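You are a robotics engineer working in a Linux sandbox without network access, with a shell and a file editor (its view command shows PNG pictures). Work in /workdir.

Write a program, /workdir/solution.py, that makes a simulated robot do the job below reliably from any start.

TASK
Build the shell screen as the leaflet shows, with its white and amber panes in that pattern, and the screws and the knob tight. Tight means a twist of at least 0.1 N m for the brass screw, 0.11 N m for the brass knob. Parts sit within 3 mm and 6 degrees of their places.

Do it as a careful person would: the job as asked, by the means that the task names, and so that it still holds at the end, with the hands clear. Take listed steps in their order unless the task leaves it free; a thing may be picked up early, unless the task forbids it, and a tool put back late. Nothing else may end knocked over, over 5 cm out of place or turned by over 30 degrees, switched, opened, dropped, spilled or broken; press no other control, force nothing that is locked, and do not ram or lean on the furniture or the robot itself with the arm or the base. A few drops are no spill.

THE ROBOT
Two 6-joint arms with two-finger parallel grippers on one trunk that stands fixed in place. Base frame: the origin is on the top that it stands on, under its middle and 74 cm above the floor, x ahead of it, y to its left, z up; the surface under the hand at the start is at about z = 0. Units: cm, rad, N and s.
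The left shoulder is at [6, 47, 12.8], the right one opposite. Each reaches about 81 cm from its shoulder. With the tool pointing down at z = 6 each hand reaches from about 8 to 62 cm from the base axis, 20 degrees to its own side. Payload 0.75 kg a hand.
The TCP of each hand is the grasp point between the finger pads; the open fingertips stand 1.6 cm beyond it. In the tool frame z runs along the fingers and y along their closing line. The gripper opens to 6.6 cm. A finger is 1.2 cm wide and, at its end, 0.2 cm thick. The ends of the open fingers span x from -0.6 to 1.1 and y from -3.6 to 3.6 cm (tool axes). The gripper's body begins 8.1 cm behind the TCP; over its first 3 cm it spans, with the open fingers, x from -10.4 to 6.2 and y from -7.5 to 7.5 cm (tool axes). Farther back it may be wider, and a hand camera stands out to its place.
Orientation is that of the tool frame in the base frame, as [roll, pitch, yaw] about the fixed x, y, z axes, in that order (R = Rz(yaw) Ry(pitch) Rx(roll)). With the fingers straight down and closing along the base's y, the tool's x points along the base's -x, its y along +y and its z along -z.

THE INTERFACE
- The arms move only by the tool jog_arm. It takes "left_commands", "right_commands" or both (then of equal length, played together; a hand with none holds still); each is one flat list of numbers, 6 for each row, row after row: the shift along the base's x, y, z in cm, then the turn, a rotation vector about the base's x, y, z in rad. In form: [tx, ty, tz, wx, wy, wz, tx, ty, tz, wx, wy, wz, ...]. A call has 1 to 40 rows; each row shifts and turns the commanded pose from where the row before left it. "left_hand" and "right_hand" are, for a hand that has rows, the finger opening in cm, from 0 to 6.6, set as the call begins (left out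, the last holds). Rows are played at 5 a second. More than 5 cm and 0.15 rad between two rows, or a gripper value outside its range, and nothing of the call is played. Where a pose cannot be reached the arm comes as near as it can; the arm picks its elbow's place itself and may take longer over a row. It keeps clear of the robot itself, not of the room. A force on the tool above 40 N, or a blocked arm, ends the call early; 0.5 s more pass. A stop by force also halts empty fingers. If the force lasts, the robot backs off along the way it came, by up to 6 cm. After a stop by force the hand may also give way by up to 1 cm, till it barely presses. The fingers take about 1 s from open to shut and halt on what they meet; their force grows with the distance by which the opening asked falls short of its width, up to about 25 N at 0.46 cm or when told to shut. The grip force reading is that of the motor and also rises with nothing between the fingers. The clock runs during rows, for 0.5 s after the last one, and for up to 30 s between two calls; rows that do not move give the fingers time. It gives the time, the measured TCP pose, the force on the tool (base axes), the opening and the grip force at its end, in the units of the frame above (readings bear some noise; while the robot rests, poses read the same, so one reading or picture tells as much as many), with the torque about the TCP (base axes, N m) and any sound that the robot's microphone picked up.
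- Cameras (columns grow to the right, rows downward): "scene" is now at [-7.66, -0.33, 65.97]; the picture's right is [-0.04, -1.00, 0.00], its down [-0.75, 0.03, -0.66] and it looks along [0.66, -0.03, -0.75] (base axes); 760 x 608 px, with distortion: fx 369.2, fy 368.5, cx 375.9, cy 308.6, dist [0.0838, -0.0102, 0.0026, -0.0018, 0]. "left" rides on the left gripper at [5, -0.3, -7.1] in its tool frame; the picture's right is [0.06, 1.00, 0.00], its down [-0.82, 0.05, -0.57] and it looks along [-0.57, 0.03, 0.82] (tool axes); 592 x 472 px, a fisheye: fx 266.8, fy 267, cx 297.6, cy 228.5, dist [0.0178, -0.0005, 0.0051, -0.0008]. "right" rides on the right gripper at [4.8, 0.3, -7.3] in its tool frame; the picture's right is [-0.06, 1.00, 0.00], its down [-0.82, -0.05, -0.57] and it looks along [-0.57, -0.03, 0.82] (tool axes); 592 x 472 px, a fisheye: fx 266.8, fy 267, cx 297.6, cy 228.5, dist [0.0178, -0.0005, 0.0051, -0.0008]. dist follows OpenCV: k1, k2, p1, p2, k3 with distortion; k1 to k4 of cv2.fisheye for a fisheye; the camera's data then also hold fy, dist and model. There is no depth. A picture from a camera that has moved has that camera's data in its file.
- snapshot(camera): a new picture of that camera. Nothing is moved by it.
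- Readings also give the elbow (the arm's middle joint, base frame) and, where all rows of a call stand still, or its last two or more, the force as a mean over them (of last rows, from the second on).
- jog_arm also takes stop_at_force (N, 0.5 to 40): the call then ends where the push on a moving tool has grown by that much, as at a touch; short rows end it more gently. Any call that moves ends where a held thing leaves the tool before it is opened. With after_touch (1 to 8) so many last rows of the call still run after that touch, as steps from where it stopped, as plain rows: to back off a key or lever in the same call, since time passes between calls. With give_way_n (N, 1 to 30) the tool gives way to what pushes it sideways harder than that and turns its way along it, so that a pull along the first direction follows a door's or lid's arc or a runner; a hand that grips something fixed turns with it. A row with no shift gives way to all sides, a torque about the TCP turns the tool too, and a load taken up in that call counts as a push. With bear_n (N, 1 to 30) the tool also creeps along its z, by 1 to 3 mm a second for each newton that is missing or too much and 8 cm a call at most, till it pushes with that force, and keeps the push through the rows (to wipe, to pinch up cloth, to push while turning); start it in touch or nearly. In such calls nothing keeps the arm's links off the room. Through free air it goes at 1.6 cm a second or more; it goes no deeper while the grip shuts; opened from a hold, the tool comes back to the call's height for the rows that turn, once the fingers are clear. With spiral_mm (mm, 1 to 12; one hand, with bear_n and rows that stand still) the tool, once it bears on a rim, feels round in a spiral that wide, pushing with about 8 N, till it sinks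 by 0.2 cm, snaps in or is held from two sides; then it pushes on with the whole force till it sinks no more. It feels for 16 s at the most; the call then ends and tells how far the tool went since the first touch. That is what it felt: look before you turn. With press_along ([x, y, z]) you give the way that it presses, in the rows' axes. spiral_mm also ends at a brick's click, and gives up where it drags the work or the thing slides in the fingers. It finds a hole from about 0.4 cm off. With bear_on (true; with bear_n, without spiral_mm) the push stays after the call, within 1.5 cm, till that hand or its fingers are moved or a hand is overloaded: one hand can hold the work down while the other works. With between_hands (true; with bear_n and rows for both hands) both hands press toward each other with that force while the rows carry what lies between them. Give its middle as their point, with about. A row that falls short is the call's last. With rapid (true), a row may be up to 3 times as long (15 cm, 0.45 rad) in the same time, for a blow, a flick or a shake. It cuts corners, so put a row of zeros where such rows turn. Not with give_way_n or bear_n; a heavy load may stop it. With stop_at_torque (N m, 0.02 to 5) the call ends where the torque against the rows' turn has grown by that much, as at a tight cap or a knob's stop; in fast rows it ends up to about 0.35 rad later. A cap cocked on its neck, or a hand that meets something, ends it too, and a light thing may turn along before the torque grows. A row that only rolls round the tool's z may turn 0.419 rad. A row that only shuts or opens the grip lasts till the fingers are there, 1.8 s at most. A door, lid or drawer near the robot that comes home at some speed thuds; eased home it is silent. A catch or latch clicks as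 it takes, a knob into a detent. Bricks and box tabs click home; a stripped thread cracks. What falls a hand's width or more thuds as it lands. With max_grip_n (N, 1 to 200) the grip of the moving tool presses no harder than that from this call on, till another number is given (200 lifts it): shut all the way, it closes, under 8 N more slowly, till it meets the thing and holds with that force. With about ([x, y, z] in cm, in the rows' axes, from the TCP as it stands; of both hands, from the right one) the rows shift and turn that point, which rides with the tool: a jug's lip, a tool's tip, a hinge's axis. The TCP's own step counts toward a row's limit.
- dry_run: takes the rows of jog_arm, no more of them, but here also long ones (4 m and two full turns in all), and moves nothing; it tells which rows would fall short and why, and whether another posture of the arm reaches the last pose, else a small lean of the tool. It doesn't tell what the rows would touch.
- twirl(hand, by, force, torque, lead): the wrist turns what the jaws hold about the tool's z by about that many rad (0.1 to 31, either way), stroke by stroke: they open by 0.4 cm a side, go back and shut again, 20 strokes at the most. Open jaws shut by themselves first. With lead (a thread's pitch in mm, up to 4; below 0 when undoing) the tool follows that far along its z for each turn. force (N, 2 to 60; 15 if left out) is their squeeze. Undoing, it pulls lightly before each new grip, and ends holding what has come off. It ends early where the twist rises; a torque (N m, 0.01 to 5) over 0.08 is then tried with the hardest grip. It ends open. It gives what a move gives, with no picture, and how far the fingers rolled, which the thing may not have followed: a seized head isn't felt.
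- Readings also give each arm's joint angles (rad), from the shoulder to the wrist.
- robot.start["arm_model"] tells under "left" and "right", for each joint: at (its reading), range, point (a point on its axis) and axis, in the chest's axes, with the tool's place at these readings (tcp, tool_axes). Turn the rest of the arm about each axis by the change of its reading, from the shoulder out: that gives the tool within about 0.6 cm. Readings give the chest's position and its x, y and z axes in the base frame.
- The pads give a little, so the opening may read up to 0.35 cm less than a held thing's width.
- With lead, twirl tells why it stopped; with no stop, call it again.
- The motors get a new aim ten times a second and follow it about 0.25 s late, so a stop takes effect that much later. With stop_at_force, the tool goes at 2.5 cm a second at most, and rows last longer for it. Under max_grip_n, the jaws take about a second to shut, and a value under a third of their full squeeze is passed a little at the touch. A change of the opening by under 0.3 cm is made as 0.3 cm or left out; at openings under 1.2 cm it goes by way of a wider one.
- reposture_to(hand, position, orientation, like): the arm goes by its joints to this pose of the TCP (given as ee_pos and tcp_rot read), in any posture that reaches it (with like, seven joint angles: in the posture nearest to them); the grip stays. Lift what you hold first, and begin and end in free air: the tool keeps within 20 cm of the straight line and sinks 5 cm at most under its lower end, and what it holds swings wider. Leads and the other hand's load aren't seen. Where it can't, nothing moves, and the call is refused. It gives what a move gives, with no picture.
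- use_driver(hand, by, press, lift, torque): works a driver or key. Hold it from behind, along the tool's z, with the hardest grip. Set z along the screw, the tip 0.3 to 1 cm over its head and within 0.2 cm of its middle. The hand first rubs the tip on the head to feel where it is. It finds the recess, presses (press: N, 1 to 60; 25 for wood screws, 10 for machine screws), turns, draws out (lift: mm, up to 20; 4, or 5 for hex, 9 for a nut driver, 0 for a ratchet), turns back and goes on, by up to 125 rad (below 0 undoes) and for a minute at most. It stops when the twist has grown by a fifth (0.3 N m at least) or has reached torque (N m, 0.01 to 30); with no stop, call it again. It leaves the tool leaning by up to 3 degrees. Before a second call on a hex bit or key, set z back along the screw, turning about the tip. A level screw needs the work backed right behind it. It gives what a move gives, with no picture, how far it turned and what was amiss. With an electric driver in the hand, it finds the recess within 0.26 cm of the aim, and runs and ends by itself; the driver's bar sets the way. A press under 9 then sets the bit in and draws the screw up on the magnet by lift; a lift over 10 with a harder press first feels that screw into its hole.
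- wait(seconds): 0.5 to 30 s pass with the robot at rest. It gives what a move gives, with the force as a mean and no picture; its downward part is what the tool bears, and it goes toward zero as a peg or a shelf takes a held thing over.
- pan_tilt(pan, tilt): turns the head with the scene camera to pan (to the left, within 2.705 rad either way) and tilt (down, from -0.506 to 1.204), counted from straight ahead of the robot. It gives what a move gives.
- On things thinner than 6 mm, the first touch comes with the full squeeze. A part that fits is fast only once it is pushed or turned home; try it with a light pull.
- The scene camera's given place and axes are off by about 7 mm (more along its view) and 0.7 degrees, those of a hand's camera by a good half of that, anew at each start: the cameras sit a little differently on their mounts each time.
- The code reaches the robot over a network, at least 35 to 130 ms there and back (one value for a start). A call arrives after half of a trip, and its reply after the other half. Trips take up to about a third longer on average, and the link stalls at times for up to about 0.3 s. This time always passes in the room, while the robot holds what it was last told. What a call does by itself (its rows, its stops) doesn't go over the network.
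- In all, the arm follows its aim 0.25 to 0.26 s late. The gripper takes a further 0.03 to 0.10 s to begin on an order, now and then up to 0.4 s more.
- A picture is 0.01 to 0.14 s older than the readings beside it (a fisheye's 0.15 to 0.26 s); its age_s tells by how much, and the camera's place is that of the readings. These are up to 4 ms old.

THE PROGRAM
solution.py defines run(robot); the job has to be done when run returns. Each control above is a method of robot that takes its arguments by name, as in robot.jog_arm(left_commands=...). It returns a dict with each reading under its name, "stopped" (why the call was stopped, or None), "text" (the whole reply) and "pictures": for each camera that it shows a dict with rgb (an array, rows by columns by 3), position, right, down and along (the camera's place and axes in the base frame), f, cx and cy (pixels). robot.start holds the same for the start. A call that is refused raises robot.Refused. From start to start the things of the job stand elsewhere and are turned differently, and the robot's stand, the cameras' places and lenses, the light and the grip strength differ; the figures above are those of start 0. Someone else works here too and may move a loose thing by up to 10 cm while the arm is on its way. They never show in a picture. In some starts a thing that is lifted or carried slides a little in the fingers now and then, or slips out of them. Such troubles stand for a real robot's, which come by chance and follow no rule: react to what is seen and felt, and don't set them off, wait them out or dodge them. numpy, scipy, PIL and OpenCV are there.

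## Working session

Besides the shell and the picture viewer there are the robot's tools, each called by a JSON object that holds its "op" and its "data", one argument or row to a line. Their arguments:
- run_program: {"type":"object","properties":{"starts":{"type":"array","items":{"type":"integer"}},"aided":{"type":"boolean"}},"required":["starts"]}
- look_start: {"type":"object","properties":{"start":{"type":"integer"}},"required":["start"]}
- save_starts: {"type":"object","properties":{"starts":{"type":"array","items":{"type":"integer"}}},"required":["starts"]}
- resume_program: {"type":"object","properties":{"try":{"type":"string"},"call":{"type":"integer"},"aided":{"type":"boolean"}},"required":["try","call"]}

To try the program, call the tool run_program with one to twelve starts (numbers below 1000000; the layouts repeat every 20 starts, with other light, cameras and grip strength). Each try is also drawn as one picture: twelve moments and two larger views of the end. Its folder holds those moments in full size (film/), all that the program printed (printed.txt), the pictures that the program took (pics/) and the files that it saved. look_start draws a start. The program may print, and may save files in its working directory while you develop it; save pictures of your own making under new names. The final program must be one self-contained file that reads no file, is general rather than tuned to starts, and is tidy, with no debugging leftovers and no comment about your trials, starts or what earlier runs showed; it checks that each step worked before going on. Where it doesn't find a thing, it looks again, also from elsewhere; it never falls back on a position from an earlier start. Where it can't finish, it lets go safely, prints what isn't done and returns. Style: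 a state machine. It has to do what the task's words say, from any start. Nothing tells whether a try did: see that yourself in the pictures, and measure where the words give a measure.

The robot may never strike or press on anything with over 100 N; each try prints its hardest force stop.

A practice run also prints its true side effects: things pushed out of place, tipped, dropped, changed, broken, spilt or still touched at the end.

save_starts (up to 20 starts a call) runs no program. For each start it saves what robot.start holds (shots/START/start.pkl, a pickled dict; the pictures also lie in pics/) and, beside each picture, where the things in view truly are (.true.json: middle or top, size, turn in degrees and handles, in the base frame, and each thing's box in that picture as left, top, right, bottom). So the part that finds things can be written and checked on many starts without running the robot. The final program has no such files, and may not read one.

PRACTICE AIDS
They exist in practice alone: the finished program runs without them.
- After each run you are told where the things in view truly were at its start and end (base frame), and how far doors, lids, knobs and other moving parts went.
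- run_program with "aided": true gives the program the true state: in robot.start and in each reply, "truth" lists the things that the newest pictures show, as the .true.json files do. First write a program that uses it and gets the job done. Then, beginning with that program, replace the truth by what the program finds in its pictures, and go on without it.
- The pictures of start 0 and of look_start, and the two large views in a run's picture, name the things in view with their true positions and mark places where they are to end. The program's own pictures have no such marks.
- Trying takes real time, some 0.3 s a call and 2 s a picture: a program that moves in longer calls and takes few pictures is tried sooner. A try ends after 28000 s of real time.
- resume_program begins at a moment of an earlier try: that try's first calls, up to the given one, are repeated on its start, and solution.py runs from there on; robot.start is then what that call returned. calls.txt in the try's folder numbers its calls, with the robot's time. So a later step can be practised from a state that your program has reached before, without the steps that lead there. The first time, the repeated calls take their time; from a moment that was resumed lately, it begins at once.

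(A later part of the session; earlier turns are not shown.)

```bash
cd /workdir && cat src/a_base.py && cat build.py
```

```text
"""Builds the shell screen: posts, lower panes, cross bars, upper panes, rail, screws, knob.

The head camera finds each thing roughly. The hand cameras then fit its edges to a model, both
where it lies and in the fingers. Sightings of the frame keep the arms calibrated. A state machine
(class Job) takes the parts through the leaflet's order and checks each step.

Units are cm and rad. A pose is a 4 x 4 matrix, in the base frame unless said otherwise.
"""
import itertools
from collections import namedtuple
from enum import Enum

import cv2
import numpy as np
from scipy.linalg import block_diag
from scipy.spatial import ConvexHull
from scipy.spatial.transform import Rotation


class Trouble(Exception):
    """A step did not work out."""


# ---------------------------------------------------------------------------------------------
# Rigid motions
# ---------------------------------------------------------------------------------------------

def twist(six):
    """The pose for a shift and a rotation vector."""
    matrix = np.eye(4)
    matrix[:3, 3] = six[:3]
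    matrix[:3, :3] = Rotation.from_rotvec(six[3:]).as_matrix()
    return matrix


def untwist(matrix):
    return np.r_[matrix[:3, 3], Rotation.from_matrix(matrix[:3, :3]).as_rotvec()]


def pose(x=0.0, y=0.0, z=0.0, yaw=0.0):
    return twist([x, y, z, 0, 0, yaw])


def inverse(matrix):
    return np.linalg.inv(matrix)


def carry(matrix, points):
    return np.asarray(points) @ matrix[:3, :3].T + matrix[:3, 3]


def adjoint(matrix):
    """Maps a small twist in a pose's own axes to the same motion in its parent's axes."""
    turn = matrix[:3, :3]
    return np.block([[turn, np.cross(matrix[:3, 3], turn.T).T], [np.zeros((3, 3)), turn]])


def gap(goal, start):
    """The shift and the turn, in base axes, that lead from one pose to another."""
    turn = Rotation.from_matrix(goal[:3, :3] @ start[:3, :3].T)
    return np.r_[goal[:3, 3] - start[:3, 3], turn.as_rotvec()]


def nudged(matrix, six):
    """A pose after a shift and a turn in base axes."""
    return pose(*matrix[:3, 3]) @ twist(six) @ pose(*-matrix[:3, 3]) @ matrix


def heading(matrix):
    return np.arctan2(matrix[1, 0], matrix[0, 0])


def wrap(angle):
    return (angle + np.pi) % (2 * np.pi) - np.pi


def direction(angle):
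    return np.array([np.cos(angle), np.sin(angle)])


def spread(*sigmas):
    return np.diag(np.square(sigmas))


def raised(matrix, height):
    return pose(z=height) @ matrix


HALF_TURN = pose(yaw=np.pi)
DOWNWARD = twist([0, 0, 0, 0, np.pi, 0])


def hand(x=0.0, y=0.0, z=0.0, yaw=0.0, tilt=0.0):
    """A tool pose with the fingers down. The camera looks towards yaw; tilt swings them that way."""
    return pose(x, y, z, yaw) @ twist([0, 0, 0, 0, -tilt, 0]) @ DOWNWARD


# ---------------------------------------------------------------------------------------------
# Models of the things, as convex pieces. The origin is under the middle, x runs lengthwise.
# ---------------------------------------------------------------------------------------------

NOTHING, WOOD, HOLE, BRASS, WHITE, AMBER, PINE, BLACK, STEEL, HANDLE, TABLE, SHADE = range(12)

TRAY_FLOOR = 0.4
BASE_TOP = 2.91
POST_TOP = 16.8
POST_LENGTH = 15.7
TENON = 1.81
BAY = 6.74
END_POST = 10.4
SCREW_HOLE = 10.58
BAR_HEIGHT = 1.55
RAIL_HEIGHT = 1.68
STUD_TOP = 2.85
SHANK = 1.56
SCREW_HEAD = 0.47


def box(x0, x1, y0, y1, z0, z1, material=WOOD):
    return np.array(list(itertools.product((x0, x1), (y0, y1), (z0, z1))), float), material


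def slab(half_x, half_y, z0, z1, material=WOOD):
    return box(-half_x, half_x, -half_y, half_y, z0, z1, material)


def rod(x, profile, material):
    """An upright round piece; the profile lists radius and height."""
    angles = np.arange(20) * np.pi / 10
    return np.array([(x + r * np.cos(a), r * np.sin(a), z) for r, z in profile for a in angles]), material


def cheeks(x0, x1, z0, z1):
    """The two walls of a groove with its flared mouth."""
    outline = ((0.8, z0), (0.16, z0), (0.16, z1 - 1.0), (0.54, z1), (0.8, z1))
    return [(np.array([(x, side * y, z) for x in (x0, x1) for y, z in outline]), WOOD) for side in (1, -1)]


def moved(pieces, matrix):
    return [(carry(matrix, corners), material) for corners, material in pieces]


def both_ends(pieces):
    return pieces + moved(pieces, HALF_TURN)


def pane(material):
    outline = ((2.8, 0.0), (3.0, 0.2), (3.0, 5.8), (2.8, 6.0))
    return [(np.array([(s * x, y, z) for s in (1, -1) for y in (-0.125, 0.125) for x, z in outline]), material)]


FRAME = [slab(12.14, 4.4, 0.79, BASE_TOP), slab(12.5, 5.0, 0.22, 0.79)] + both_ends(
    [box(9.82, 11.41, -0.8, 0.8, BASE_TOP, POST_TOP), *cheeks(9.36, 9.82, BASE_TOP, POST_TOP),
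     box(2.89, 3.85, -0.82, 0.82, BASE_TOP - 0.01, BASE_TOP + 0.002, HOLE),
     rod(SCREW_HOLE, [(0.315, POST_TOP - 0.01), (0.315, POST_TOP + 0.002)], HOLE)])
POST = [slab(0.3, 0.8, TENON, POST_LENGTH), slab(0.44, 0.76, 0.1, TENON)] + both_ends(
    cheeks(0.3, 0.74, TENON, POST_LENGTH))
BAR = [slab(2.5, 0.575, 0, BAR_HEIGHT)] + both_ends([box(2.5, 2.98, -0.125, 0.125, 0, BAR_HEIGHT)])
RAIL = [slab(12.05, 1.256, 0, RAIL_HEIGHT), rod(0, [(0.28, RAIL_HEIGHT), (0.28, STUD_TOP)], BRASS)] + both_ends(
    [rod(SCREW_HOLE, [(0.34, RAIL_HEIGHT - 0.01), (0.34, RAIL_HEIGHT + 0.002)], HOLE)])
SCREW = [rod(0, [(0.3, 0), (0.3, SHANK)], BRASS), rod(0, [(0.54, SHANK), (0.54, 1.93), (0.4, 2.03)], BRASS)]
KNOB = [rod(0, [(1.31, 0), (1.31, 1.5), (1.22, 1.75), (1.08, 1.92), (0.1, 2.8)], BRASS)]
SHAFT = [rod(0, [(0.14, 0), (0.265, 0.3), (0.265, 1.4)], BLACK), rod(0, [(0.28, 1.4), (0.28, 4.25)], STEEL)]
DRIVER = SHAFT + [rod(0, [(1.28, 4.25), (1.41, 4.5), (1.32, 5.4)], BRASS),
                  rod(0, [(1.32, 5.4), (1.69, 6.43), (1.74, 8.67)], BLACK),
                  rod(0, [(1.74, 8.67), (1.41, 9.15), (0.7, 9.5)], BRASS)]

# One finger in the tool frame, y counted from its pad: its outline as the hand camera sees it,
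# and hulls of all that it hides.
FINGER_OUTLINE = np.array([(1.66, 1.84, -2.47), (1.19, 0.79, -0.07), (0.89, 0.02, 1.53),
                           (-0.11, -0.01, 1.45), (-2.1, 0.55, -3.95)])
FINGER_HULLS = [np.r_[FINGER_OUTLINE, [(-2.35, 0.65, -5.0), (1.9, 2.4, -4.5)]],
                np.array([(1.85 + 0.85 * np.cos(a), y, -5.05 + 0.85 * np.sin(a))
                          for a in np.arange(12) * np.pi / 6 for y in (0.75, 3.1)]
                         + list(itertools.product((-1.9, 2.2), (0.77, 3.1), (-5.7, -7.5))))]
FINGERTIP = 1.55


class Shape:
    """Convex pieces with points strewn along their edges. Cover hides edges but offers none."""

    SPACING = 0.08

    def __init__(self, pieces, cover=()):
        self.pieces = pieces
        self.solids = []
        for corners, material in [*pieces, *cover]:
            planes = ConvexHull(corners).equations
            self.solids.append((planes[np.unique(planes.round(5), axis=0, return_index=True)[1]], material))
        strewn = [edge for corners, _ in pieces for edge in self._edges(corners)]
        self.points, self.tangents, self.faces = map(np.concatenate, zip(*strewn))

    def _edges(self, corners):
        hull = ConvexHull(corners)
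        normals = hull.equations[:, :3]
        for i, neighbours in enumerate(hull.neighbors):
            for j in neighbours[neighbours > i]:
                a, b = corners[np.intersect1d(hull.simplices[i], hull.simplices[j])]
                length = np.linalg.norm(b - a)
                if normals[i] @ normals[j] < 0.9999 and length > 0.05:
                    count = max(1, round(length / self.SPACING))
                    yield (a + np.outer((np.arange(count) + 0.5) / count, b - a),
                           np.tile((b - a) / length, (count, 1)), np.tile(normals[[i, j]], (count, 1, 1)))


def cast(origin, rays, bodies):
    """What each ray meets first among bodies (shape, pose): distance, material and normal."""
    count = len(rays)
    distance, materials, normals = np.full(count, 1e3), np.full(count, NOTHING), np.zeros((count, 3))
    for shape, place in bodies:
        start, ways = carry(inverse(place), origin), rays @ place[:3, :3]
        for planes, material in shape.solids:
            slope = ways @ planes[:, :3].T
            slope[np.abs(slope) < 1e-9] = 1e-9
            crossing = -(planes[:, :3] @ start + planes[:, 3]) / slope
            entries = np.where(slope < 0, crossing, -np.inf)
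            entry = entries.max(1)
            hit = (entry > 0) & (entry < np.where(slope > 0, crossing, np.inf).min(1)) & (entry < distance - 1e-6)
            distance[hit], materials[hit] = entry[hit], material
            normals[hit] = planes[entries[hit].argmax(1), :3] @ place[:3, :3].T
    return distance, materials, normals


#!/usr/bin/env python3
"""build.py [-u UNTIL] [-r RUN CALL] [-x extra.py] [-f]"""
import argparse,pickle,base64,zlib,glob
p=argparse.ArgumentParser();p.add_argument('-u',type=int,default=99);p.add_argument('-r',nargs=2);p.add_argument('-x');p.add_argument('-f',action='store_true');a=p.parse_args()
rd=lambda f:open('/workdir/src/'+f).read()
s='\n\n'.join(rd(f).rstrip('\n')+'\n' for f in ['a_base.py','b_vision.py','c_arm.py','d_job.py'])
if not a.f:
    res=None
    if a.r:
        st=pickle.load(open(glob.glob(f'/workdir/runs/{a.r[0]}*/states.pkl')[0],'rb')); n,b=st[int(a.r[1])]
        res=(int(a.r[1]),n,base64.b64encode(zlib.compress(b)).decode()); print('resume at',n)
    s+=rd('dev.py')+f'_UNTIL = {a.u}\n_RESUME = {res!r}\n'+rd('x2.py')+(rd(a.x) if a.x else '')
open('/workdir/solution.py','w').write(s); compile(s,'solution.py','exec')
```

```bash
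cd /workdir && cat src/b_vision.py
```

```text
# ---------------------------------------------------------------------------------------------
# Vision
# ---------------------------------------------------------------------------------------------

TABLE_COLOUR = np.array([150, 183, 153], np.float32)

Outline = namedtuple("Outline", "points tangents normals materials upness free")
Fit = namedtuple("Fit", "pose covariance score")
Footprint = namedtuple("Footprint", "length width height material")


def above(value, threshold, softness):
    return 0.5 + 0.5 * np.tanh((value - threshold) / (2 * softness))


def likeness(rgb, material):
    """How much colours look like a material, from 0 to 1."""
    r, g, b = np.moveaxis(rgb, -1, 0)
    red, yellow = (r - g) / (r + g + 16), (g - b) / (g + b + 16)
    if material == WOOD:
        return above(red, 0.19, 0.035)
    if material == PINE:
        return above(red, 0.015, 0.012) * above(0.19, red, 0.02) * above(yellow, 0.12, 0.03) * above(g, 55, 10)
    if material == BRASS:
        return above(yellow, 0.27, 0.04) * above(0.26, red, 0.03)
    if material == AMBER:
        return above(yellow, 0.33, 0.04) * above(0.32, red, 0.03)
    if material == WHITE:
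        return above(0.16, yellow, 0.025) * above(red, -0.04, 0.015) * above(g, 85, 12)
    if material == BLACK:
        return above(75, rgb.max(-1), 10) * above(0.25, np.abs(red), 0.04)
    if material == TABLE:
        return above(-0.05, red, 0.01)
    if material == HANDLE:
        return np.maximum(likeness(rgb, BRASS), likeness(rgb, BLACK))
    return np.ones_like(r)


def sample(image, pixels):
    """An image's values at fractional pixels."""
    flat = pixels.reshape(-1, 2).astype(np.float32)
    rows = np.r_[flat, np.zeros((-len(flat) % 1024, 2), np.float32)].reshape(-1, 1024, 2)
    values = cv2.remap(image, rows, None, cv2.INTER_LINEAR, borderMode=cv2.BORDER_REPLICATE)
    return values.reshape((-1,) + image.shape[2:])[:len(flat)].reshape(pixels.shape[:-1] + image.shape[2:])


def camera_pose(picture):
    matrix = pose(*picture["position"])
    matrix[:3, :3] = Rotation.from_matrix(np.c_[picture["right"], picture["down"], picture["along"]]).as_matrix()
    return matrix


class View:
    """A picture, balanced on the table's colour, with its lens and its camera's pose."""

    IMAGE_CIRCLE = 292

    def __init__(self, picture, camera):
        self.camera = camera
        self.fisheye = picture["model"] == "fisheye"
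        self.focal = np.array([picture["f"], picture["fy"]])
        self.centre = np.array([picture["cx"], picture["cy"]])
        self.distortion = np.array(picture["dist"], float)
        self.rgb = picture["rgb"].astype(np.float32)
        r, g, b = np.moveaxis(self.rgb, -1, 0)
        table = (g > 1.06 * r) & (g < 1.7 * r) & (g > b) & (g > 70)
        if table.mean() > 0.005:
            self.rgb *= TABLE_COLOUR / np.median(self.rgb[table], 0)
        self.hidden = np.pad(np.zeros(np.subtract(r.shape, 12), np.uint8), 6, constant_values=1)
        if self.fisheye:
            rows, columns = np.indices(r.shape)
            self.hidden[np.hypot(columns - self.centre[0], rows - self.centre[1]) > self.IMAGE_CIRCLE] = 1

    def _bend(self, x, y):
        """The lens's distortion of ideal image coordinates."""
        k, r2 = self.distortion, x * x + y * y
        if self.fisheye:
            scale = 1 + r2 * (k[0] + r2 * (k[1] + r2 * (k[2] + r2 * k[3])))
            return np.stack([x * scale, y * scale], -1)
        scale = 1 + r2 * (k[0] + r2 * (k[1] + r2 * k[4]))
        return np.stack([x * scale + 2 * k[2] * x * y + k[3] * (r2 + 2 * x * x),
                         y * scale + 2 * k[3] * x * y + k[2] * (r2 + 2 * y * y)], -1)

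    def project(self, points):
        x, y, z = np.moveaxis(carry(inverse(self.camera), points), -1, 0)
        radius = np.hypot(x, y) + 1e-9
        scale = (np.minimum(np.arctan2(radius, z), 1.6) / radius if self.fisheye
                 else 1 / np.maximum(z, radius / 2))
        return self.centre + self.focal * self._bend(x * scale, y * scale)

    def rays(self, pixels):
        wanted = (pixels - self.centre) / self.focal
        ideal = wanted.copy()
        for _ in range(10):
            ideal += wanted - self._bend(ideal[..., 0], ideal[..., 1])
        radius = np.linalg.norm(ideal, axis=-1, keepdims=True) + 1e-9
        angle = radius if self.fisheye else np.arctan(radius)
        return np.concatenate([ideal / radius * np.sin(angle), np.cos(angle)], -1) @ self.camera[:3, :3].T

    def hide(self, corners, margin=3):
        """Leaves out what lies behind a convex body."""
        shares = np.linspace(0, 1, 6)[:, None, None, None]
        pixels = self.project((corners[:, None] * shares + corners * (1 - shares)).reshape(-1, 3))
        hull = cv2.convexHull(pixels.round().astype(np.int32))
        cv2.fillConvexPoly(self.hidden, hull, 1)
        cv2.polylines(self.hidden, [hull], True, 1, 2 * margin + 1)

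    def shows(self, pixels):
        return sample(self.hidden, pixels) == 0

    def across(self, place, points, tangents):
        """Where edge points appear, and the normals of their edges there."""
        pixels = self.project(carry(place, points))
        along = self.project(carry(place, points + 0.01 * tangents)) - pixels
        return pixels, along[:, ::-1] * [-1, 1] / (np.linalg.norm(along, axis=1, keepdims=True) + 1e-12)

    def sensitivity(self, place, points, normals):
        """How far edge points move across their edges for each part of a twist of the pose."""
        points_here = carry(place, points)
        pixels = self.project(points_here)
        shift = np.stack([((self.project(points_here + 1e-3 * axis) - pixels) * normals).sum(1) / 1e-3
                          for axis in place[:3, :3].T], -1)
        return np.c_[shift, np.cross(points, shift)]


def outline(view, shape, place, others=(), spacing=2.5):
    """The edge points of a shape that a view shows, with what lies on their two sides."""
    eye = view.camera[:3, 3]
    facing = np.einsum("nij,nj->ni", shape.faces, carry(inverse(place), eye) - shape.points) > 0
    smooth = (shape.faces[:, 0] * shape.faces[:, 1]).sum(1) > 0.8
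    pixels, normals = view.across(place, shape.points, shape.tangents)
    index = np.flatnonzero(facing.any(1) & ~(smooth & facing.all(1)))
    steps = np.minimum(np.linalg.norm(np.diff(pixels[index], axis=0, prepend=0), axis=1), spacing)
    index = index[(np.diff(np.cumsum(steps) // spacing, prepend=-1) > 0)]
    index = index[view.shows(pixels[index])]
    probes = pixels[index] + np.array([-0.05, 0.05, -2, 2])[:, None, None] * normals[index]
    depth, materials, faces = (np.reshape(a, (4, len(index)) + a.shape[1:])
                               for a in cast(eye, view.rays(probes.reshape(-1, 2)), [(shape, place), *others]))

    def alike(a, b):
        return (materials[a] == materials[b]) & ((materials[a] == NOTHING) | ((faces[a] * faces[b]).sum(1) > 0.8))

    beyond = depth[:2] - np.linalg.norm(carry(place, shape.points[index]) - eye, axis=1)
    keep = (np.abs(beyond.min(0)) < 0.08) & (~alike(0, 1) | (beyond.max(0) > 1.0))
    return Outline(shape.points[index][keep], shape.tangents[index][keep], normals[index][keep],
                   materials[:2].T[keep], faces[:2, :, 2].T[keep], (alike(0, 2) & alike(1, 3))[keep])


def silhouettes(view, edges, materials):
    """For each material: its likeness map, the edge points that bound it, and their outward normals."""
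    for material in materials:
        inside = edges.materials == material
        bounds = inside.sum(1) == 1
        if bounds.any():
            outward = edges.normals[bounds] * np.where(inside[bounds, :1], 1, -1)
            yield likeness(view.rgb, material), edges.points[bounds], outward


def align_colours(view, groups, guess, covariance):
    """The pose, among random ones about a guess, whose silhouettes suit the colours best."""
    random = np.random.default_rng(0)
    count = sum(len(points) for _, points, _ in groups)
    slopes = np.concatenate([view.sensitivity(guess, points, outward) for _, points, outward in groups])
    prior = np.linalg.inv(covariance)
    tries = np.r_[np.zeros((1, 6)), random.multivariate_normal(np.zeros(6), covariance, 2000)]
    for blur in (5, 3, 2, 1.3):
        turns = Rotation.from_rotvec(tries[:, 3:]).as_matrix().transpose(0, 2, 1)
        scores = -0.004 * np.einsum("ki,ij,kj->k", tries, prior, tries)
        for image, points, outward in groups:
            soft = cv2.GaussianBlur(image, (0, 0), 0.6 * blur)
            pixels = view.project(carry(guess, points @ turns + tries[:, None, :3]))
            inside, outside = sample(soft, pixels - blur * outward), sample(soft, pixels + blur * outward)
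            scores += (inside * (1 - outside)).sum(1) / count
        best = tries[np.argsort(-scores)[:24]]
        scatter = np.linalg.inv(4 * prior + slopes.T @ slopes / count / (0.45 * blur) ** 2)
        tries = np.r_[best, np.repeat(best, 30, 0) + random.multivariate_normal(np.zeros(6), scatter, 720)]
    return guess @ twist(best[0])


def measure_edges(view, edges, place, reach):
    """The picture's edge nearest to each model edge: its pixel, its normal and its quality."""
    pixels, normals = view.across(place, edges.points, edges.tangents)
    offsets = np.arange(-reach - 2, reach + 2.01, 0.5)
    line = pixels[:, None] + offsets[:, None] * normals[:, None]
    colours = np.mean([sample(view.rgb, line + k * normals[:, None, ::-1] * [1, -1]) for k in (-1, 0, 1)], 0)
    sides, offsets = (colours[:, :-8], colours[:, 8:]), offsets[4:-4]
    contrast = np.linalg.norm(colours[:, 6:-2] - colours[:, 2:-6], axis=2)
    quality = contrast / (contrast + 20)
    for side in (0, 1):
        for material in set(edges.materials[:, side]) - {NOTHING, HOLE}:
            here = edges.materials[:, side] == material
            quality[here] *= 0.15 + 0.85 * likeness(sides[side][here], material)
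            here &= edges.materials[:, 1 - side] == NOTHING
            quality[here] *= 1 - 0.7 * likeness(sides[1 - side][here], material)
    light = np.where(edges.materials == HOLE, -2, edges.upness)
    shaded = (edges.materials[:, 0] == edges.materials[:, 1]) | (edges.materials == HOLE).any(1)
    brighter = (shaded * (light[:, 1] - light[:, 0]))[:, None]
    quality *= (np.abs(brighter) < 0.5) | ((sides[1] - sides[0]).sum(2) * brighter > 0)
    peaks = quality[:, 1:-1] * (contrast[:, 1:-1] >= contrast[:, :-2]) * (contrast[:, 1:-1] > contrast[:, 2:])
    best = (peaks * np.exp(-(offsets[1:-1] / reach) ** 2)).argmax(1)
    rows = np.arange(len(best))
    left, middle, right = (contrast[rows, best + k] for k in range(3))
    found = offsets[best + 1] + 0.25 * np.clip((left - right) / np.minimum(left - 2 * middle + right, -1e-6), -1, 1)
    return pixels + found[:, None] * normals, normals, peaks[rows, best]


def align_edges(view, edges, place, guess, covariance):
    """Refines a pose until its edges lie on the picture's. The score is the share that does."""
    prior = np.linalg.inv(covariance)
    for reach in (4, 3, 2):
        targets, normals, quality = measure_edges(view, edges, place, reach)
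        for _ in range(4):
            slopes = view.sensitivity(place, edges.points, normals)
            misses = ((targets - view.project(carry(place, edges.points))) * normals).sum(1)
            weights = quality * np.where(edges.free, 1, 0.3) / (1 + (misses / (0.3 * reach)) ** 2)
            information = prior + slopes.T @ (slopes * weights[:, None])
            pull = slopes.T @ (weights * misses) - prior @ untwist(inverse(guess) @ place)
            place = place @ twist(np.linalg.solve(information, pull))
    telling = np.where(edges.materials[:, 0] != edges.materials[:, 1], 1, 0.2)
    score = np.average((np.abs(misses) < 1) * np.minimum(quality / 0.3, 1), weights=telling)
    return Fit(place, np.linalg.inv(information), score)


def fit(view, shape, guess, covariance, others=()):
    """Fits a shape to a view. The covariance is that of a twist in the guess's own axes."""
    materials = {material for _, material in shape.pieces} - {HOLE}
    groups = list(silhouettes(view, outline(view, shape, guess, others, spacing=5), materials))
    if sum(len(points) for _, points, _ in groups) < 5:
        return Fit(guess, covariance, 0.0)
    starts = (align_colours(view, groups, guess, covariance), guess)
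    outlines = [(outline(view, shape, start, others), start) for start in starts]
    fits = [align_edges(view, edges, start, guess, covariance) for edges, start in outlines if len(edges.points) >= 10]

    def merit(found):
        off = untwist(inverse(guess) @ found.pose)
        return found.score - 0.01 * off @ np.linalg.solve(covariance, off)

    return max(fits, key=merit, default=Fit(guess, covariance, 0.0))


def best_fit(view, shape, guesses, covariance, others=()):
    return max((fit(view, shape, guess, covariance, others) for guess in guesses), key=lambda each: each.score)


def scan(view, footprint, floor, area, count):
    """Poses in an area (x0, x1, y0, y1) where a low block may stand, the likeliest first."""
    cell = 0.25
    length, width, height, material = footprint
    x, y = np.meshgrid(np.arange(area[0], area[1], cell), np.arange(area[2], area[3], cell))
    pixels = view.project(np.stack([x, y, np.full_like(x, floor + 0.6 * height)], -1))
    plan = sample(likeness(view.rgb, material), pixels) * view.shows(pixels)
    margin = 0.3 + 0.45 * height
    radius = np.ceil((np.hypot(length, width) / 2 + margin + 1.5) / cell)
    kx, ky = np.meshgrid(*[np.arange(-radius, radius + 1) * cell] * 2)
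    yaws, scores = np.radians(np.arange(-90, 90, 4)), []
    for yaw in yaws:
        outside = np.maximum(np.abs(kx * np.cos(yaw) + ky * np.sin(yaw)) - length / 2,
                             np.abs(ky * np.cos(yaw) - kx * np.sin(yaw)) - width / 2)
        body, ring = above(0, outside, 0.1), above(outside, margin, 0.1) * above(margin + 0.8, outside, 0.1)
        scores.append(cv2.filter2D(plan, -1, body / body.sum() - 1.5 * ring / ring.sum()))
    best, turns = np.max(scores, 0), yaws[np.argmax(scores, 0)]
    found = []
    while len(found) < count and best.max() > 0.15:
        peak = np.unravel_index(best.argmax(), best.shape)
        found.append(pose(x[peak], y[peak], floor, turns[peak]))
        best[np.hypot(x - x[peak], y - y[peak]) < max(length, width) / 2 + 0.5] = 0
    return found
```

```bash
cd /workdir && cat src/c_arm.py
```

```text
# ---------------------------------------------------------------------------------------------
# Arms
# ---------------------------------------------------------------------------------------------

JOINTS = [0, 1, 3, 4, 5, 6]
WAIST, SHOULDER, ELBOW, FOREARM, WRIST, ROLL = range(6)
WIDE_OPEN = 6.6
FULL_GRIP = 200
ROLL_RANGE = 2.85


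class Kinematics:
    """An arm's chain of joints, from the model that the robot gives."""

    STRAIGHT_ELBOW = 0.24
    LEAST_ELBOW = 0.36

    def __init__(self, model, chest):
        self.rest = np.array(model["at"])[JOINTS]
        self.limits = np.array(model["range"])[JOINTS] + [0.08, -0.08]
        self.limits[2, 0] = self.LEAST_ELBOW
        self.points = np.array(model["point"])[JOINTS] + chest
        axes = np.array(model["axis"])[JOINTS]
        self.axes = axes / np.linalg.norm(axes, axis=1, keepdims=True)
        self.tool = pose(*np.add(model["tcp"], chest))
        self.tool[:3, :3] = Rotation.from_matrix(np.transpose(model["tool_axes"])).as_matrix()

    def forward(self, joints):
        """The tool's pose, and the joints' twists in base axes as columns."""
        chain, twists = np.eye(4), []
        turns = Rotation.from_rotvec(self.axes * (joints - self.rest)[:, None]).as_matrix()
        for point, axis, turn in zip(self.points, self.axes, turns):
            link = np.eye(4)
            link[:3, :3], link[:3, 3] = turn, point - turn @ point
            twists.append(np.r_[carry(chain, point), chain[:3, :3] @ axis])
            chain = chain @ link
        points, axes = np.hsplit(np.array(twists), 2)
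        return chain @ self.tool, np.c_[np.cross(points, axes), axes].T

    def solve(self, goal, seed):
        """The joint angles near a seed that come closest to a pose."""
        joints, weights = np.array(seed, float), np.array([1, 1, 1, 20, 20, 20])
        for _ in range(40):
            tool, twists = self.forward(joints)
            miss = gap(goal, tool) * weights
            if np.abs(miss).max() < 1e-3:
                break
            jacobian = adjoint(pose(*-tool[:3, 3])) @ twists * weights[:, None]
            step = np.linalg.solve(jacobian.T @ jacobian + 0.05 * np.eye(6), jacobian.T @ miss)
            joints += step * min(1, 0.3 / np.abs(step).max())
        return joints

    def reaches(self, goal):
        joints = wrap(self.solve(goal, self.rest))
        within = np.all((joints > self.limits[:, 0]) & (joints < self.limits[:, 1]))
        return within and np.abs(gap(goal, self.forward(joints)[0])).max() < 0.02


class Arm:
    """Moves one arm to true poses. It allows for the joints' offsets, sag and friction."""

    SLACK = np.array([0.6, 1.5, 1.5, 1, 1, 2]) * 1e-3
    LEARNING = 0.4

    def __init__(self, robot, side):
        start = robot.start
        self.robot, self.side = robot, side
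        self.sign = 1 if side == "left" else -1
        self.shoulder = np.array([6, 47 * self.sign])
        self.chain = Kinematics(start["arm_model"][side], start["chest position"])
        self._read(start)
        self._guess_aim()
        self.offsets = np.zeros(6)
        self.mount = self.given_mount = inverse(self.tool) @ camera_pose(start["pictures"][side])

    def _read(self, reply):
        read = pose(*reply[f"{self.side}_ee_pos"])
        read[:3, :3] = Rotation.from_euler("xyz", reply[f"{self.side}_tcp_rot"]).as_matrix()
        self.joints = self.chain.solve(read, np.array(reply[f"{self.side}_joint angles"])[JOINTS])
        self.width = reply[f"{self.side}_gripper_width"]

    def _guess_aim(self):
        """Takes the arm to be commanded to stay where it is. The next move tells how true that was."""
        self.aim = self.chain.forward(self.joints - self._sag_and_friction(self.joints)[0])[0]
        self.learning = 1

    @property
    def tool(self):
        """Where the tool truly is."""
        return self.chain.forward(self.joints + self.offsets)[0]

    def bearing(self, place):
        """The direction from the shoulder to a place."""
        return np.arctan2(*(place[:2, 3] - self.shoulder)[::-1])

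    def leaning(self, goal, point=(0, 0, 0)):
        """A pose, leant outwards about a point of the tool as far as it takes to come within reach."""
        pivot = pose(*carry(goal, point), self.bearing(goal))
        leant = (pivot @ twist([0, 0, 0, 0, -lean, 0]) @ inverse(pivot) @ goal for lean in np.arange(0, 0.3, 0.015))
        return next(filter(self.chain.reaches, leant), goal)

    def _jog(self, aims, width=None, **options):
        """Plays aims, one a row. Tells why the robot stopped early, if it did."""
        rows = list(map(gap, aims, [self.aim, *aims]))
        if width is not None:
            options[f"{self.side}_hand"] = float(width)
        reply = self.robot.jog_arm(**{f"{self.side}_commands": np.ravel(rows).tolist()}, **options)
        self._read(reply)
        self.aim = aims[-1]
        short = "out of reach" in reply["text"]
        if reply["stopped"] or short:
            self._guess_aim()
        if short:
            raise Trouble(f"the {self.side} arm fell short")
        return reply["stopped"]

    def _sag_and_friction(self, joints):
        """How far each joint hangs from its aim in a posture, and how far it trails when it moves."""
        lever = np.linalg.norm(self.chain.forward(joints)[0][:2, 3] - self.shoulder)
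        return np.array([[0, 0.5 * lever, 12, 0, 0, 0], [2.2, 5 + 0.29 * lever, 5.2, 1.8, 3.7, 2.6]]) * 1e-3

    def _play(self, postures, width=None, touching=False):
        """Plays joint readings, one a row. At the end the lead is taken off, or the joints would creep on."""
        resting, joints, ways, aims = self.chain.solve(self.aim, self.joints), self.joints, np.zeros(6), []
        for posture in postures:
            moving = np.abs(posture - joints) > self.SLACK
            ways = np.where(moving, np.sign(posture - joints), ways)
            joints = np.where(moving, posture, joints)
            sag, friction = self._sag_and_friction(joints)
            resting = np.where(ways == 0, resting, joints - sag)
            aims.append(resting + ways * friction)
        aims += [aims[-1]] * (3 if width is None else max(3, 5 - len(aims))) + [resting]
        aims = [self.aim] + [self.chain.forward(aim)[0] for aim in aims]
        rows = []
        for start, row in zip(aims, map(gap, aims[1:], aims)):
            parts = int(max(np.linalg.norm(row[:3]) / 4.8, np.linalg.norm(row[3:]) / 0.145)) + 1
            rows += [nudged(start, row * (part + 1) / parts) for part in range(parts)]
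        for first in range(0, len(rows), 40):
            if why := self._jog(rows[first:first + 40], width):
                raise Trouble(f"the {self.side} arm was stopped: {why}")
        if not touching:
            self.aim = self.chain.forward(resting - self.learning * (joints - self.joints) * (ways != 0))[0]
            self.learning = self.LEARNING

    def follow(self, path, **options):
        """Plays true poses, one a row. The option touching says that something may hold the tool back."""
        postures = list(itertools.accumulate(path, lambda seed, goal: self.chain.solve(goal, seed),
                                             initial=self.joints + self.offsets))
        stretched = min(posture[ELBOW] for posture in postures) < self.chain.STRAIGHT_ELBOW
        if stretched or np.abs(gap(path[-1], self.chain.forward(postures[-1])[0])).max() > 0.05:
            raise Trouble(f"the {self.side} arm cannot reach that far")
        self._play(postures[1:] - self.offsets, **options)

    def bend_elbow(self):
        """Gets the arm out of a full stretch, from which a straight way may not lead back. The tool rises a little."""
        if self.joints[ELBOW] < self.chain.LEAST_ELBOW:
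            joints = self.joints + (0.6 - self.joints[ELBOW]) * np.array([0, -0.8, 1, 0, -0.3, 0])
            goal = self.chain.forward(joints)[0]
            self._read(self.robot.reposture_to(
                hand=self.side, position=goal[:3, 3].tolist(), like=np.insert(joints, 2, 0).tolist(),
                orientation=Rotation.from_matrix(goal[:3, :3]).as_euler("xyz").tolist()))
            self._guess_aim()

    def _slopes(self, point):
        """Where a point of the tool is, and how each joint moves it."""
        tool, twists = self.chain.forward(self.joints + self.offsets)
        here = carry(tool, point)
        return here, (adjoint(pose(*-here)) @ twists)[:3]

    def line_up(self, point, target, height, tolerance=0.06):
        """Brings a point of the tool so high over a target that the shoulder alone lets it down there.

        The elbow, which sticks and slips the most, stays still.
        """
        for _ in range(8):
            here, slopes = self._slopes(point)
            change = np.zeros(6)
            change[[WAIST, SHOULDER, WRIST]] = np.linalg.solve(slopes[:, [WAIST, SHOULDER, WRIST]], target - here)
            change[SHOULDER] += height / slopes[2, SHOULDER]
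            change *= np.linalg.norm(slopes * change, axis=0) > np.array([1, 4, 0, 0, 1, 0]) * tolerance
            if not change.any():
                break
            self._play([self.joints + change])

    def dip(self, depth):
        """Lets the tool down, or up, by the shoulder alone."""
        change = np.eye(6)[SHOULDER] * -depth / self._slopes((0, 0, 0))[1][2, SHOULDER]
        self._play([self.joints + share * change for share in np.linspace(0.25, 1, 4)], touching=depth > 0)

    def _glide(self, start, goal, step):
        """Poses on the straight way to a goal, with a soft start and end. The wrist never winds up."""
        first, last = (np.r_[end[:3, 3], untwist(pose(yaw=-self.bearing(end)) @ end @ DOWNWARD)[3:]]
                       for end in (start, goal))
        turn = max(np.linalg.norm((last - first)[3:]), np.linalg.norm(gap(goal, start)[3:]))
        count = int(np.ceil(1.25 * max(np.linalg.norm((last - first)[:3]) / step, turn / 0.13) + 0.01))
        speeds = np.minimum(np.minimum(np.arange(1, count + 1), np.arange(count, 0, -1)), 1 + count / 5)
        for six in first + np.outer(np.cumsum(speeds) / speeds.sum(), last - first):
            yield pose(*six[:3], self.bearing(twist(six))) @ twist([0, 0, 0, *six[3:]]) @ DOWNWARD

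    def move(self, *goals, step=3.0, **options):
        legs = zip((self.tool, *goals), goals)
        self.follow([target for start, goal in legs for target in self._glide(start, goal, step)], **options)

    def settle(self, goal, point=(0, 0, 0), sideways=0.08, upward=0.3):
        """Nudges the tool until a point of it is this near to its place in the goal."""
        for _ in range(5):
            miss = carry(goal, point) - carry(self.tool, point)
            turn = np.linalg.norm(gap(goal, self.tool)[3:])
            if np.hypot(*miss[:2]) < sideways and abs(miss[2]) < upward and turn < 0.02:
                return
            self.move(goal, step=0.6)
        if (carry(self.tool, point) - carry(goal, point))[2] > upward + 0.2:
            raise Trouble(f"something is under the {self.side} hand")

    def touch_down(self):
        """Lets the tool down in short steps until something holds it back, by 1 cm at most."""
        for goal in [raised(self.tool, -depth) for depth in (0.25, 0.5, 0.75, 1)]:
            self.move(goal, step=0.3, touching=True)
            if gap(self.tool, goal)[2] > 0.17:
                break

    def grip(self, width, force=FULL_GRIP):
        self._jog([self.aim] * 7, width, max_grip_n=force)

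    def roll(self, to, step, point=(0, 0, 0), **options):
        """Rolls the wrist to a clockwise angle, about a point of the tool. Tells whether a twist stopped it."""
        turn = to + self.sign * self.joints[ROLL]
        angles = np.linspace(0, turn, min(40, int(abs(turn) / step) + 1) + 1)
        aims = [self.aim @ pose(*point, angle) @ inverse(pose(*point)) for angle in angles[1:]]
        why = self._jog((aims + aims[-1:] * 3)[:40], **options)
        if why and "torque" not in why and "left the tool" not in why:
            raise Trouble(f"the {self.side} arm was stopped: {why}")
        return bool(why) and "torque" in why

    def snapshot(self):
        picture = self.robot.snapshot(camera=self.side)["pictures"][self.side]
        self.joints = self.chain.solve(camera_pose(picture) @ inverse(self.given_mount), self.joints)
        return View(picture, self.tool @ self.mount)

    def hide_fingers(self, view):
        for hull in FINGER_HULLS:
            for side in (1, -1):
                view.hide(carry(self.tool, (hull + [0, self.width / 2, 0]) * [1, side, 1]))

    def look(self):
        """A view from the hand, without its own fingers."""
        view = self.snapshot()
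        self.hide_fingers(view)
        return view

    def fit_fingers(self, covariance):
        """Corrects the camera's place on the hand by the fingers' outline. Gives the doubt that is left."""
        view, tool = self.snapshot(), self.tool
        corners = [(FINGER_OUTLINE + [0, self.width / 2, 0]) * [1, side, 1] for side in (1, -1)]
        strewn = [(a + share * (b - a), side * (b - a) / np.linalg.norm(b - a))
                  for side, finger in zip((1, -1), corners)
                  for a, b, count in zip(finger, finger[1:], (14, 20, 10, 50))
                  for share in np.linspace(0.06, 0.94, count)]
        points, tangents = map(np.array, zip(*strewn))
        edges = Outline(points, tangents, view.across(tool, points, tangents)[1],
                        np.tile([BLACK, NOTHING], (len(points), 1)), np.zeros((len(points), 2)),
                        np.ones(len(points), bool))
        rough = align_colours(view, list(silhouettes(view, edges, [BLACK])), tool, covariance)
        found = align_edges(view, edges, rough, tool, covariance)
        if found.score < 0.6:
            raise Trouble(f"the {self.side} camera does not make out its fingers")
        self.mount = inverse(found.pose) @ view.camera
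        return found.covariance


class Calibration:
    """A Kalman filter over the arms' joint offsets, the three cameras' mounts and the frame's pose."""

    BLOCKS = {"left": 0, "right": 12, "scene": 24, "frame": 30}
    JOINT_ERRORS = np.array([0.025, 0.015, 0.02, 0.055, 0.04, 0.04])

    def __init__(self, robot, arms):
        self.robot, self.arms = robot, arms
        for arm in arms.values():
            arm.offsets, arm.mount = np.zeros(6), arm.given_mount
        self.head = camera_pose(robot.start["pictures"]["scene"])
        self.frame = np.eye(4)
        arm_doubt = spread(*self.JOINT_ERRORS, *np.zeros(6))
        self.doubt = block_diag(arm_doubt, arm_doubt, spread(0.5, 0.5, 0.8, 0.012, 0.012, 0.012), np.zeros((6, 6)))

    def _block(self, name, skip=0):
        return slice(self.BLOCKS[name] + skip, self.BLOCKS[name] + skip + 6)

    def _reset(self, block, covariance):
        self.doubt[block, :] = self.doubt[:, block] = 0
        self.doubt[block, block] = covariance

    def set_mount(self, arm, covariance):
        """Takes over the doubt that the fit of an arm's fingers has left."""
        to_camera = adjoint(inverse(arm.mount))
        self._reset(self._block(arm.side, 6), to_camera @ covariance @ to_camera.T)

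    def set_frame(self, place, shift, turn):
        """The frame stands flat on the table, within about this shift and turn of a place."""
        self.frame = pose(*place[:2, 3], 0, heading(place))
        self._reset(self._block("frame"), spread(shift, shift, 0.02, 0.001, 0.001, turn))

    def loosen_frame(self, shift, turn):
        """The frame may have been nudged by about this much."""
        self.doubt[self._block("frame"), self._block("frame")] += spread(shift, shift, 0, 0, 0, turn)

    def turn_frame_round(self):
        """Swaps the names of the frame's two like ends."""
        self.frame = self.frame @ HALF_TURN
        swap = block_diag(np.eye(self.BLOCKS["frame"]), adjoint(HALF_TURN))
        self.doubt = swap @ self.doubt @ swap.T

    def overview(self):
        return View(self.robot.snapshot(camera="scene")["pictures"]["scene"], self.head)

    def sight_frame(self, view, shape, arm=None, others=(), least_score=0.6):
        """Fits the frame in a view of the head or of an arm. A good fit corrects everything."""
        effects = np.zeros((6, len(self.doubt)))
        if arm is None:
            effects[:, self._block("scene")] = adjoint(view.camera)
        else:
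            joints = self._block(arm.side)
            self.doubt[joints, joints] += spread(*0.025 * self.JOINT_ERRORS)
            effects[:, joints] = arm.chain.forward(arm.joints + arm.offsets)[1]
            effects[:, self._block(arm.side, 6)] = adjoint(view.camera)
        effects = -adjoint(inverse(self.frame)) @ effects
        effects[:, self._block("frame")] = np.eye(6)
        prior = effects @ self.doubt @ effects.T + spread(0.01, 0.01, 0.01, 0.0005, 0.0005, 0.0005)
        found = fit(view, shape, self.frame, prior, others)
        if found.score < least_score:
            return False
        gain = self.doubt @ effects.T @ np.linalg.inv(prior)
        self.doubt -= gain @ (prior - found.covariance) @ gain.T
        seen = inverse(view.camera) @ found.pose
        for _ in range(3):
            self._correct(gain @ untwist(inverse(self.frame) @ view.camera @ seen))
            view.camera = self.head if arm is None else arm.tool @ arm.mount
        return True

    def _correct(self, change):
        """Applies a change. The filter is linear, so a large one leaves some doubt behind."""
        for arm in self.arms.values():
            arm.offsets = arm.offsets + change[self._block(arm.side)]
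            arm.mount = arm.mount @ twist(change[self._block(arm.side, 6)])
        self.head = self.head @ twist(change[self._block("scene")])
        self.frame = self.frame @ twist(change[self._block("frame")])
        self.doubt += spread(*0.08 * change)
```

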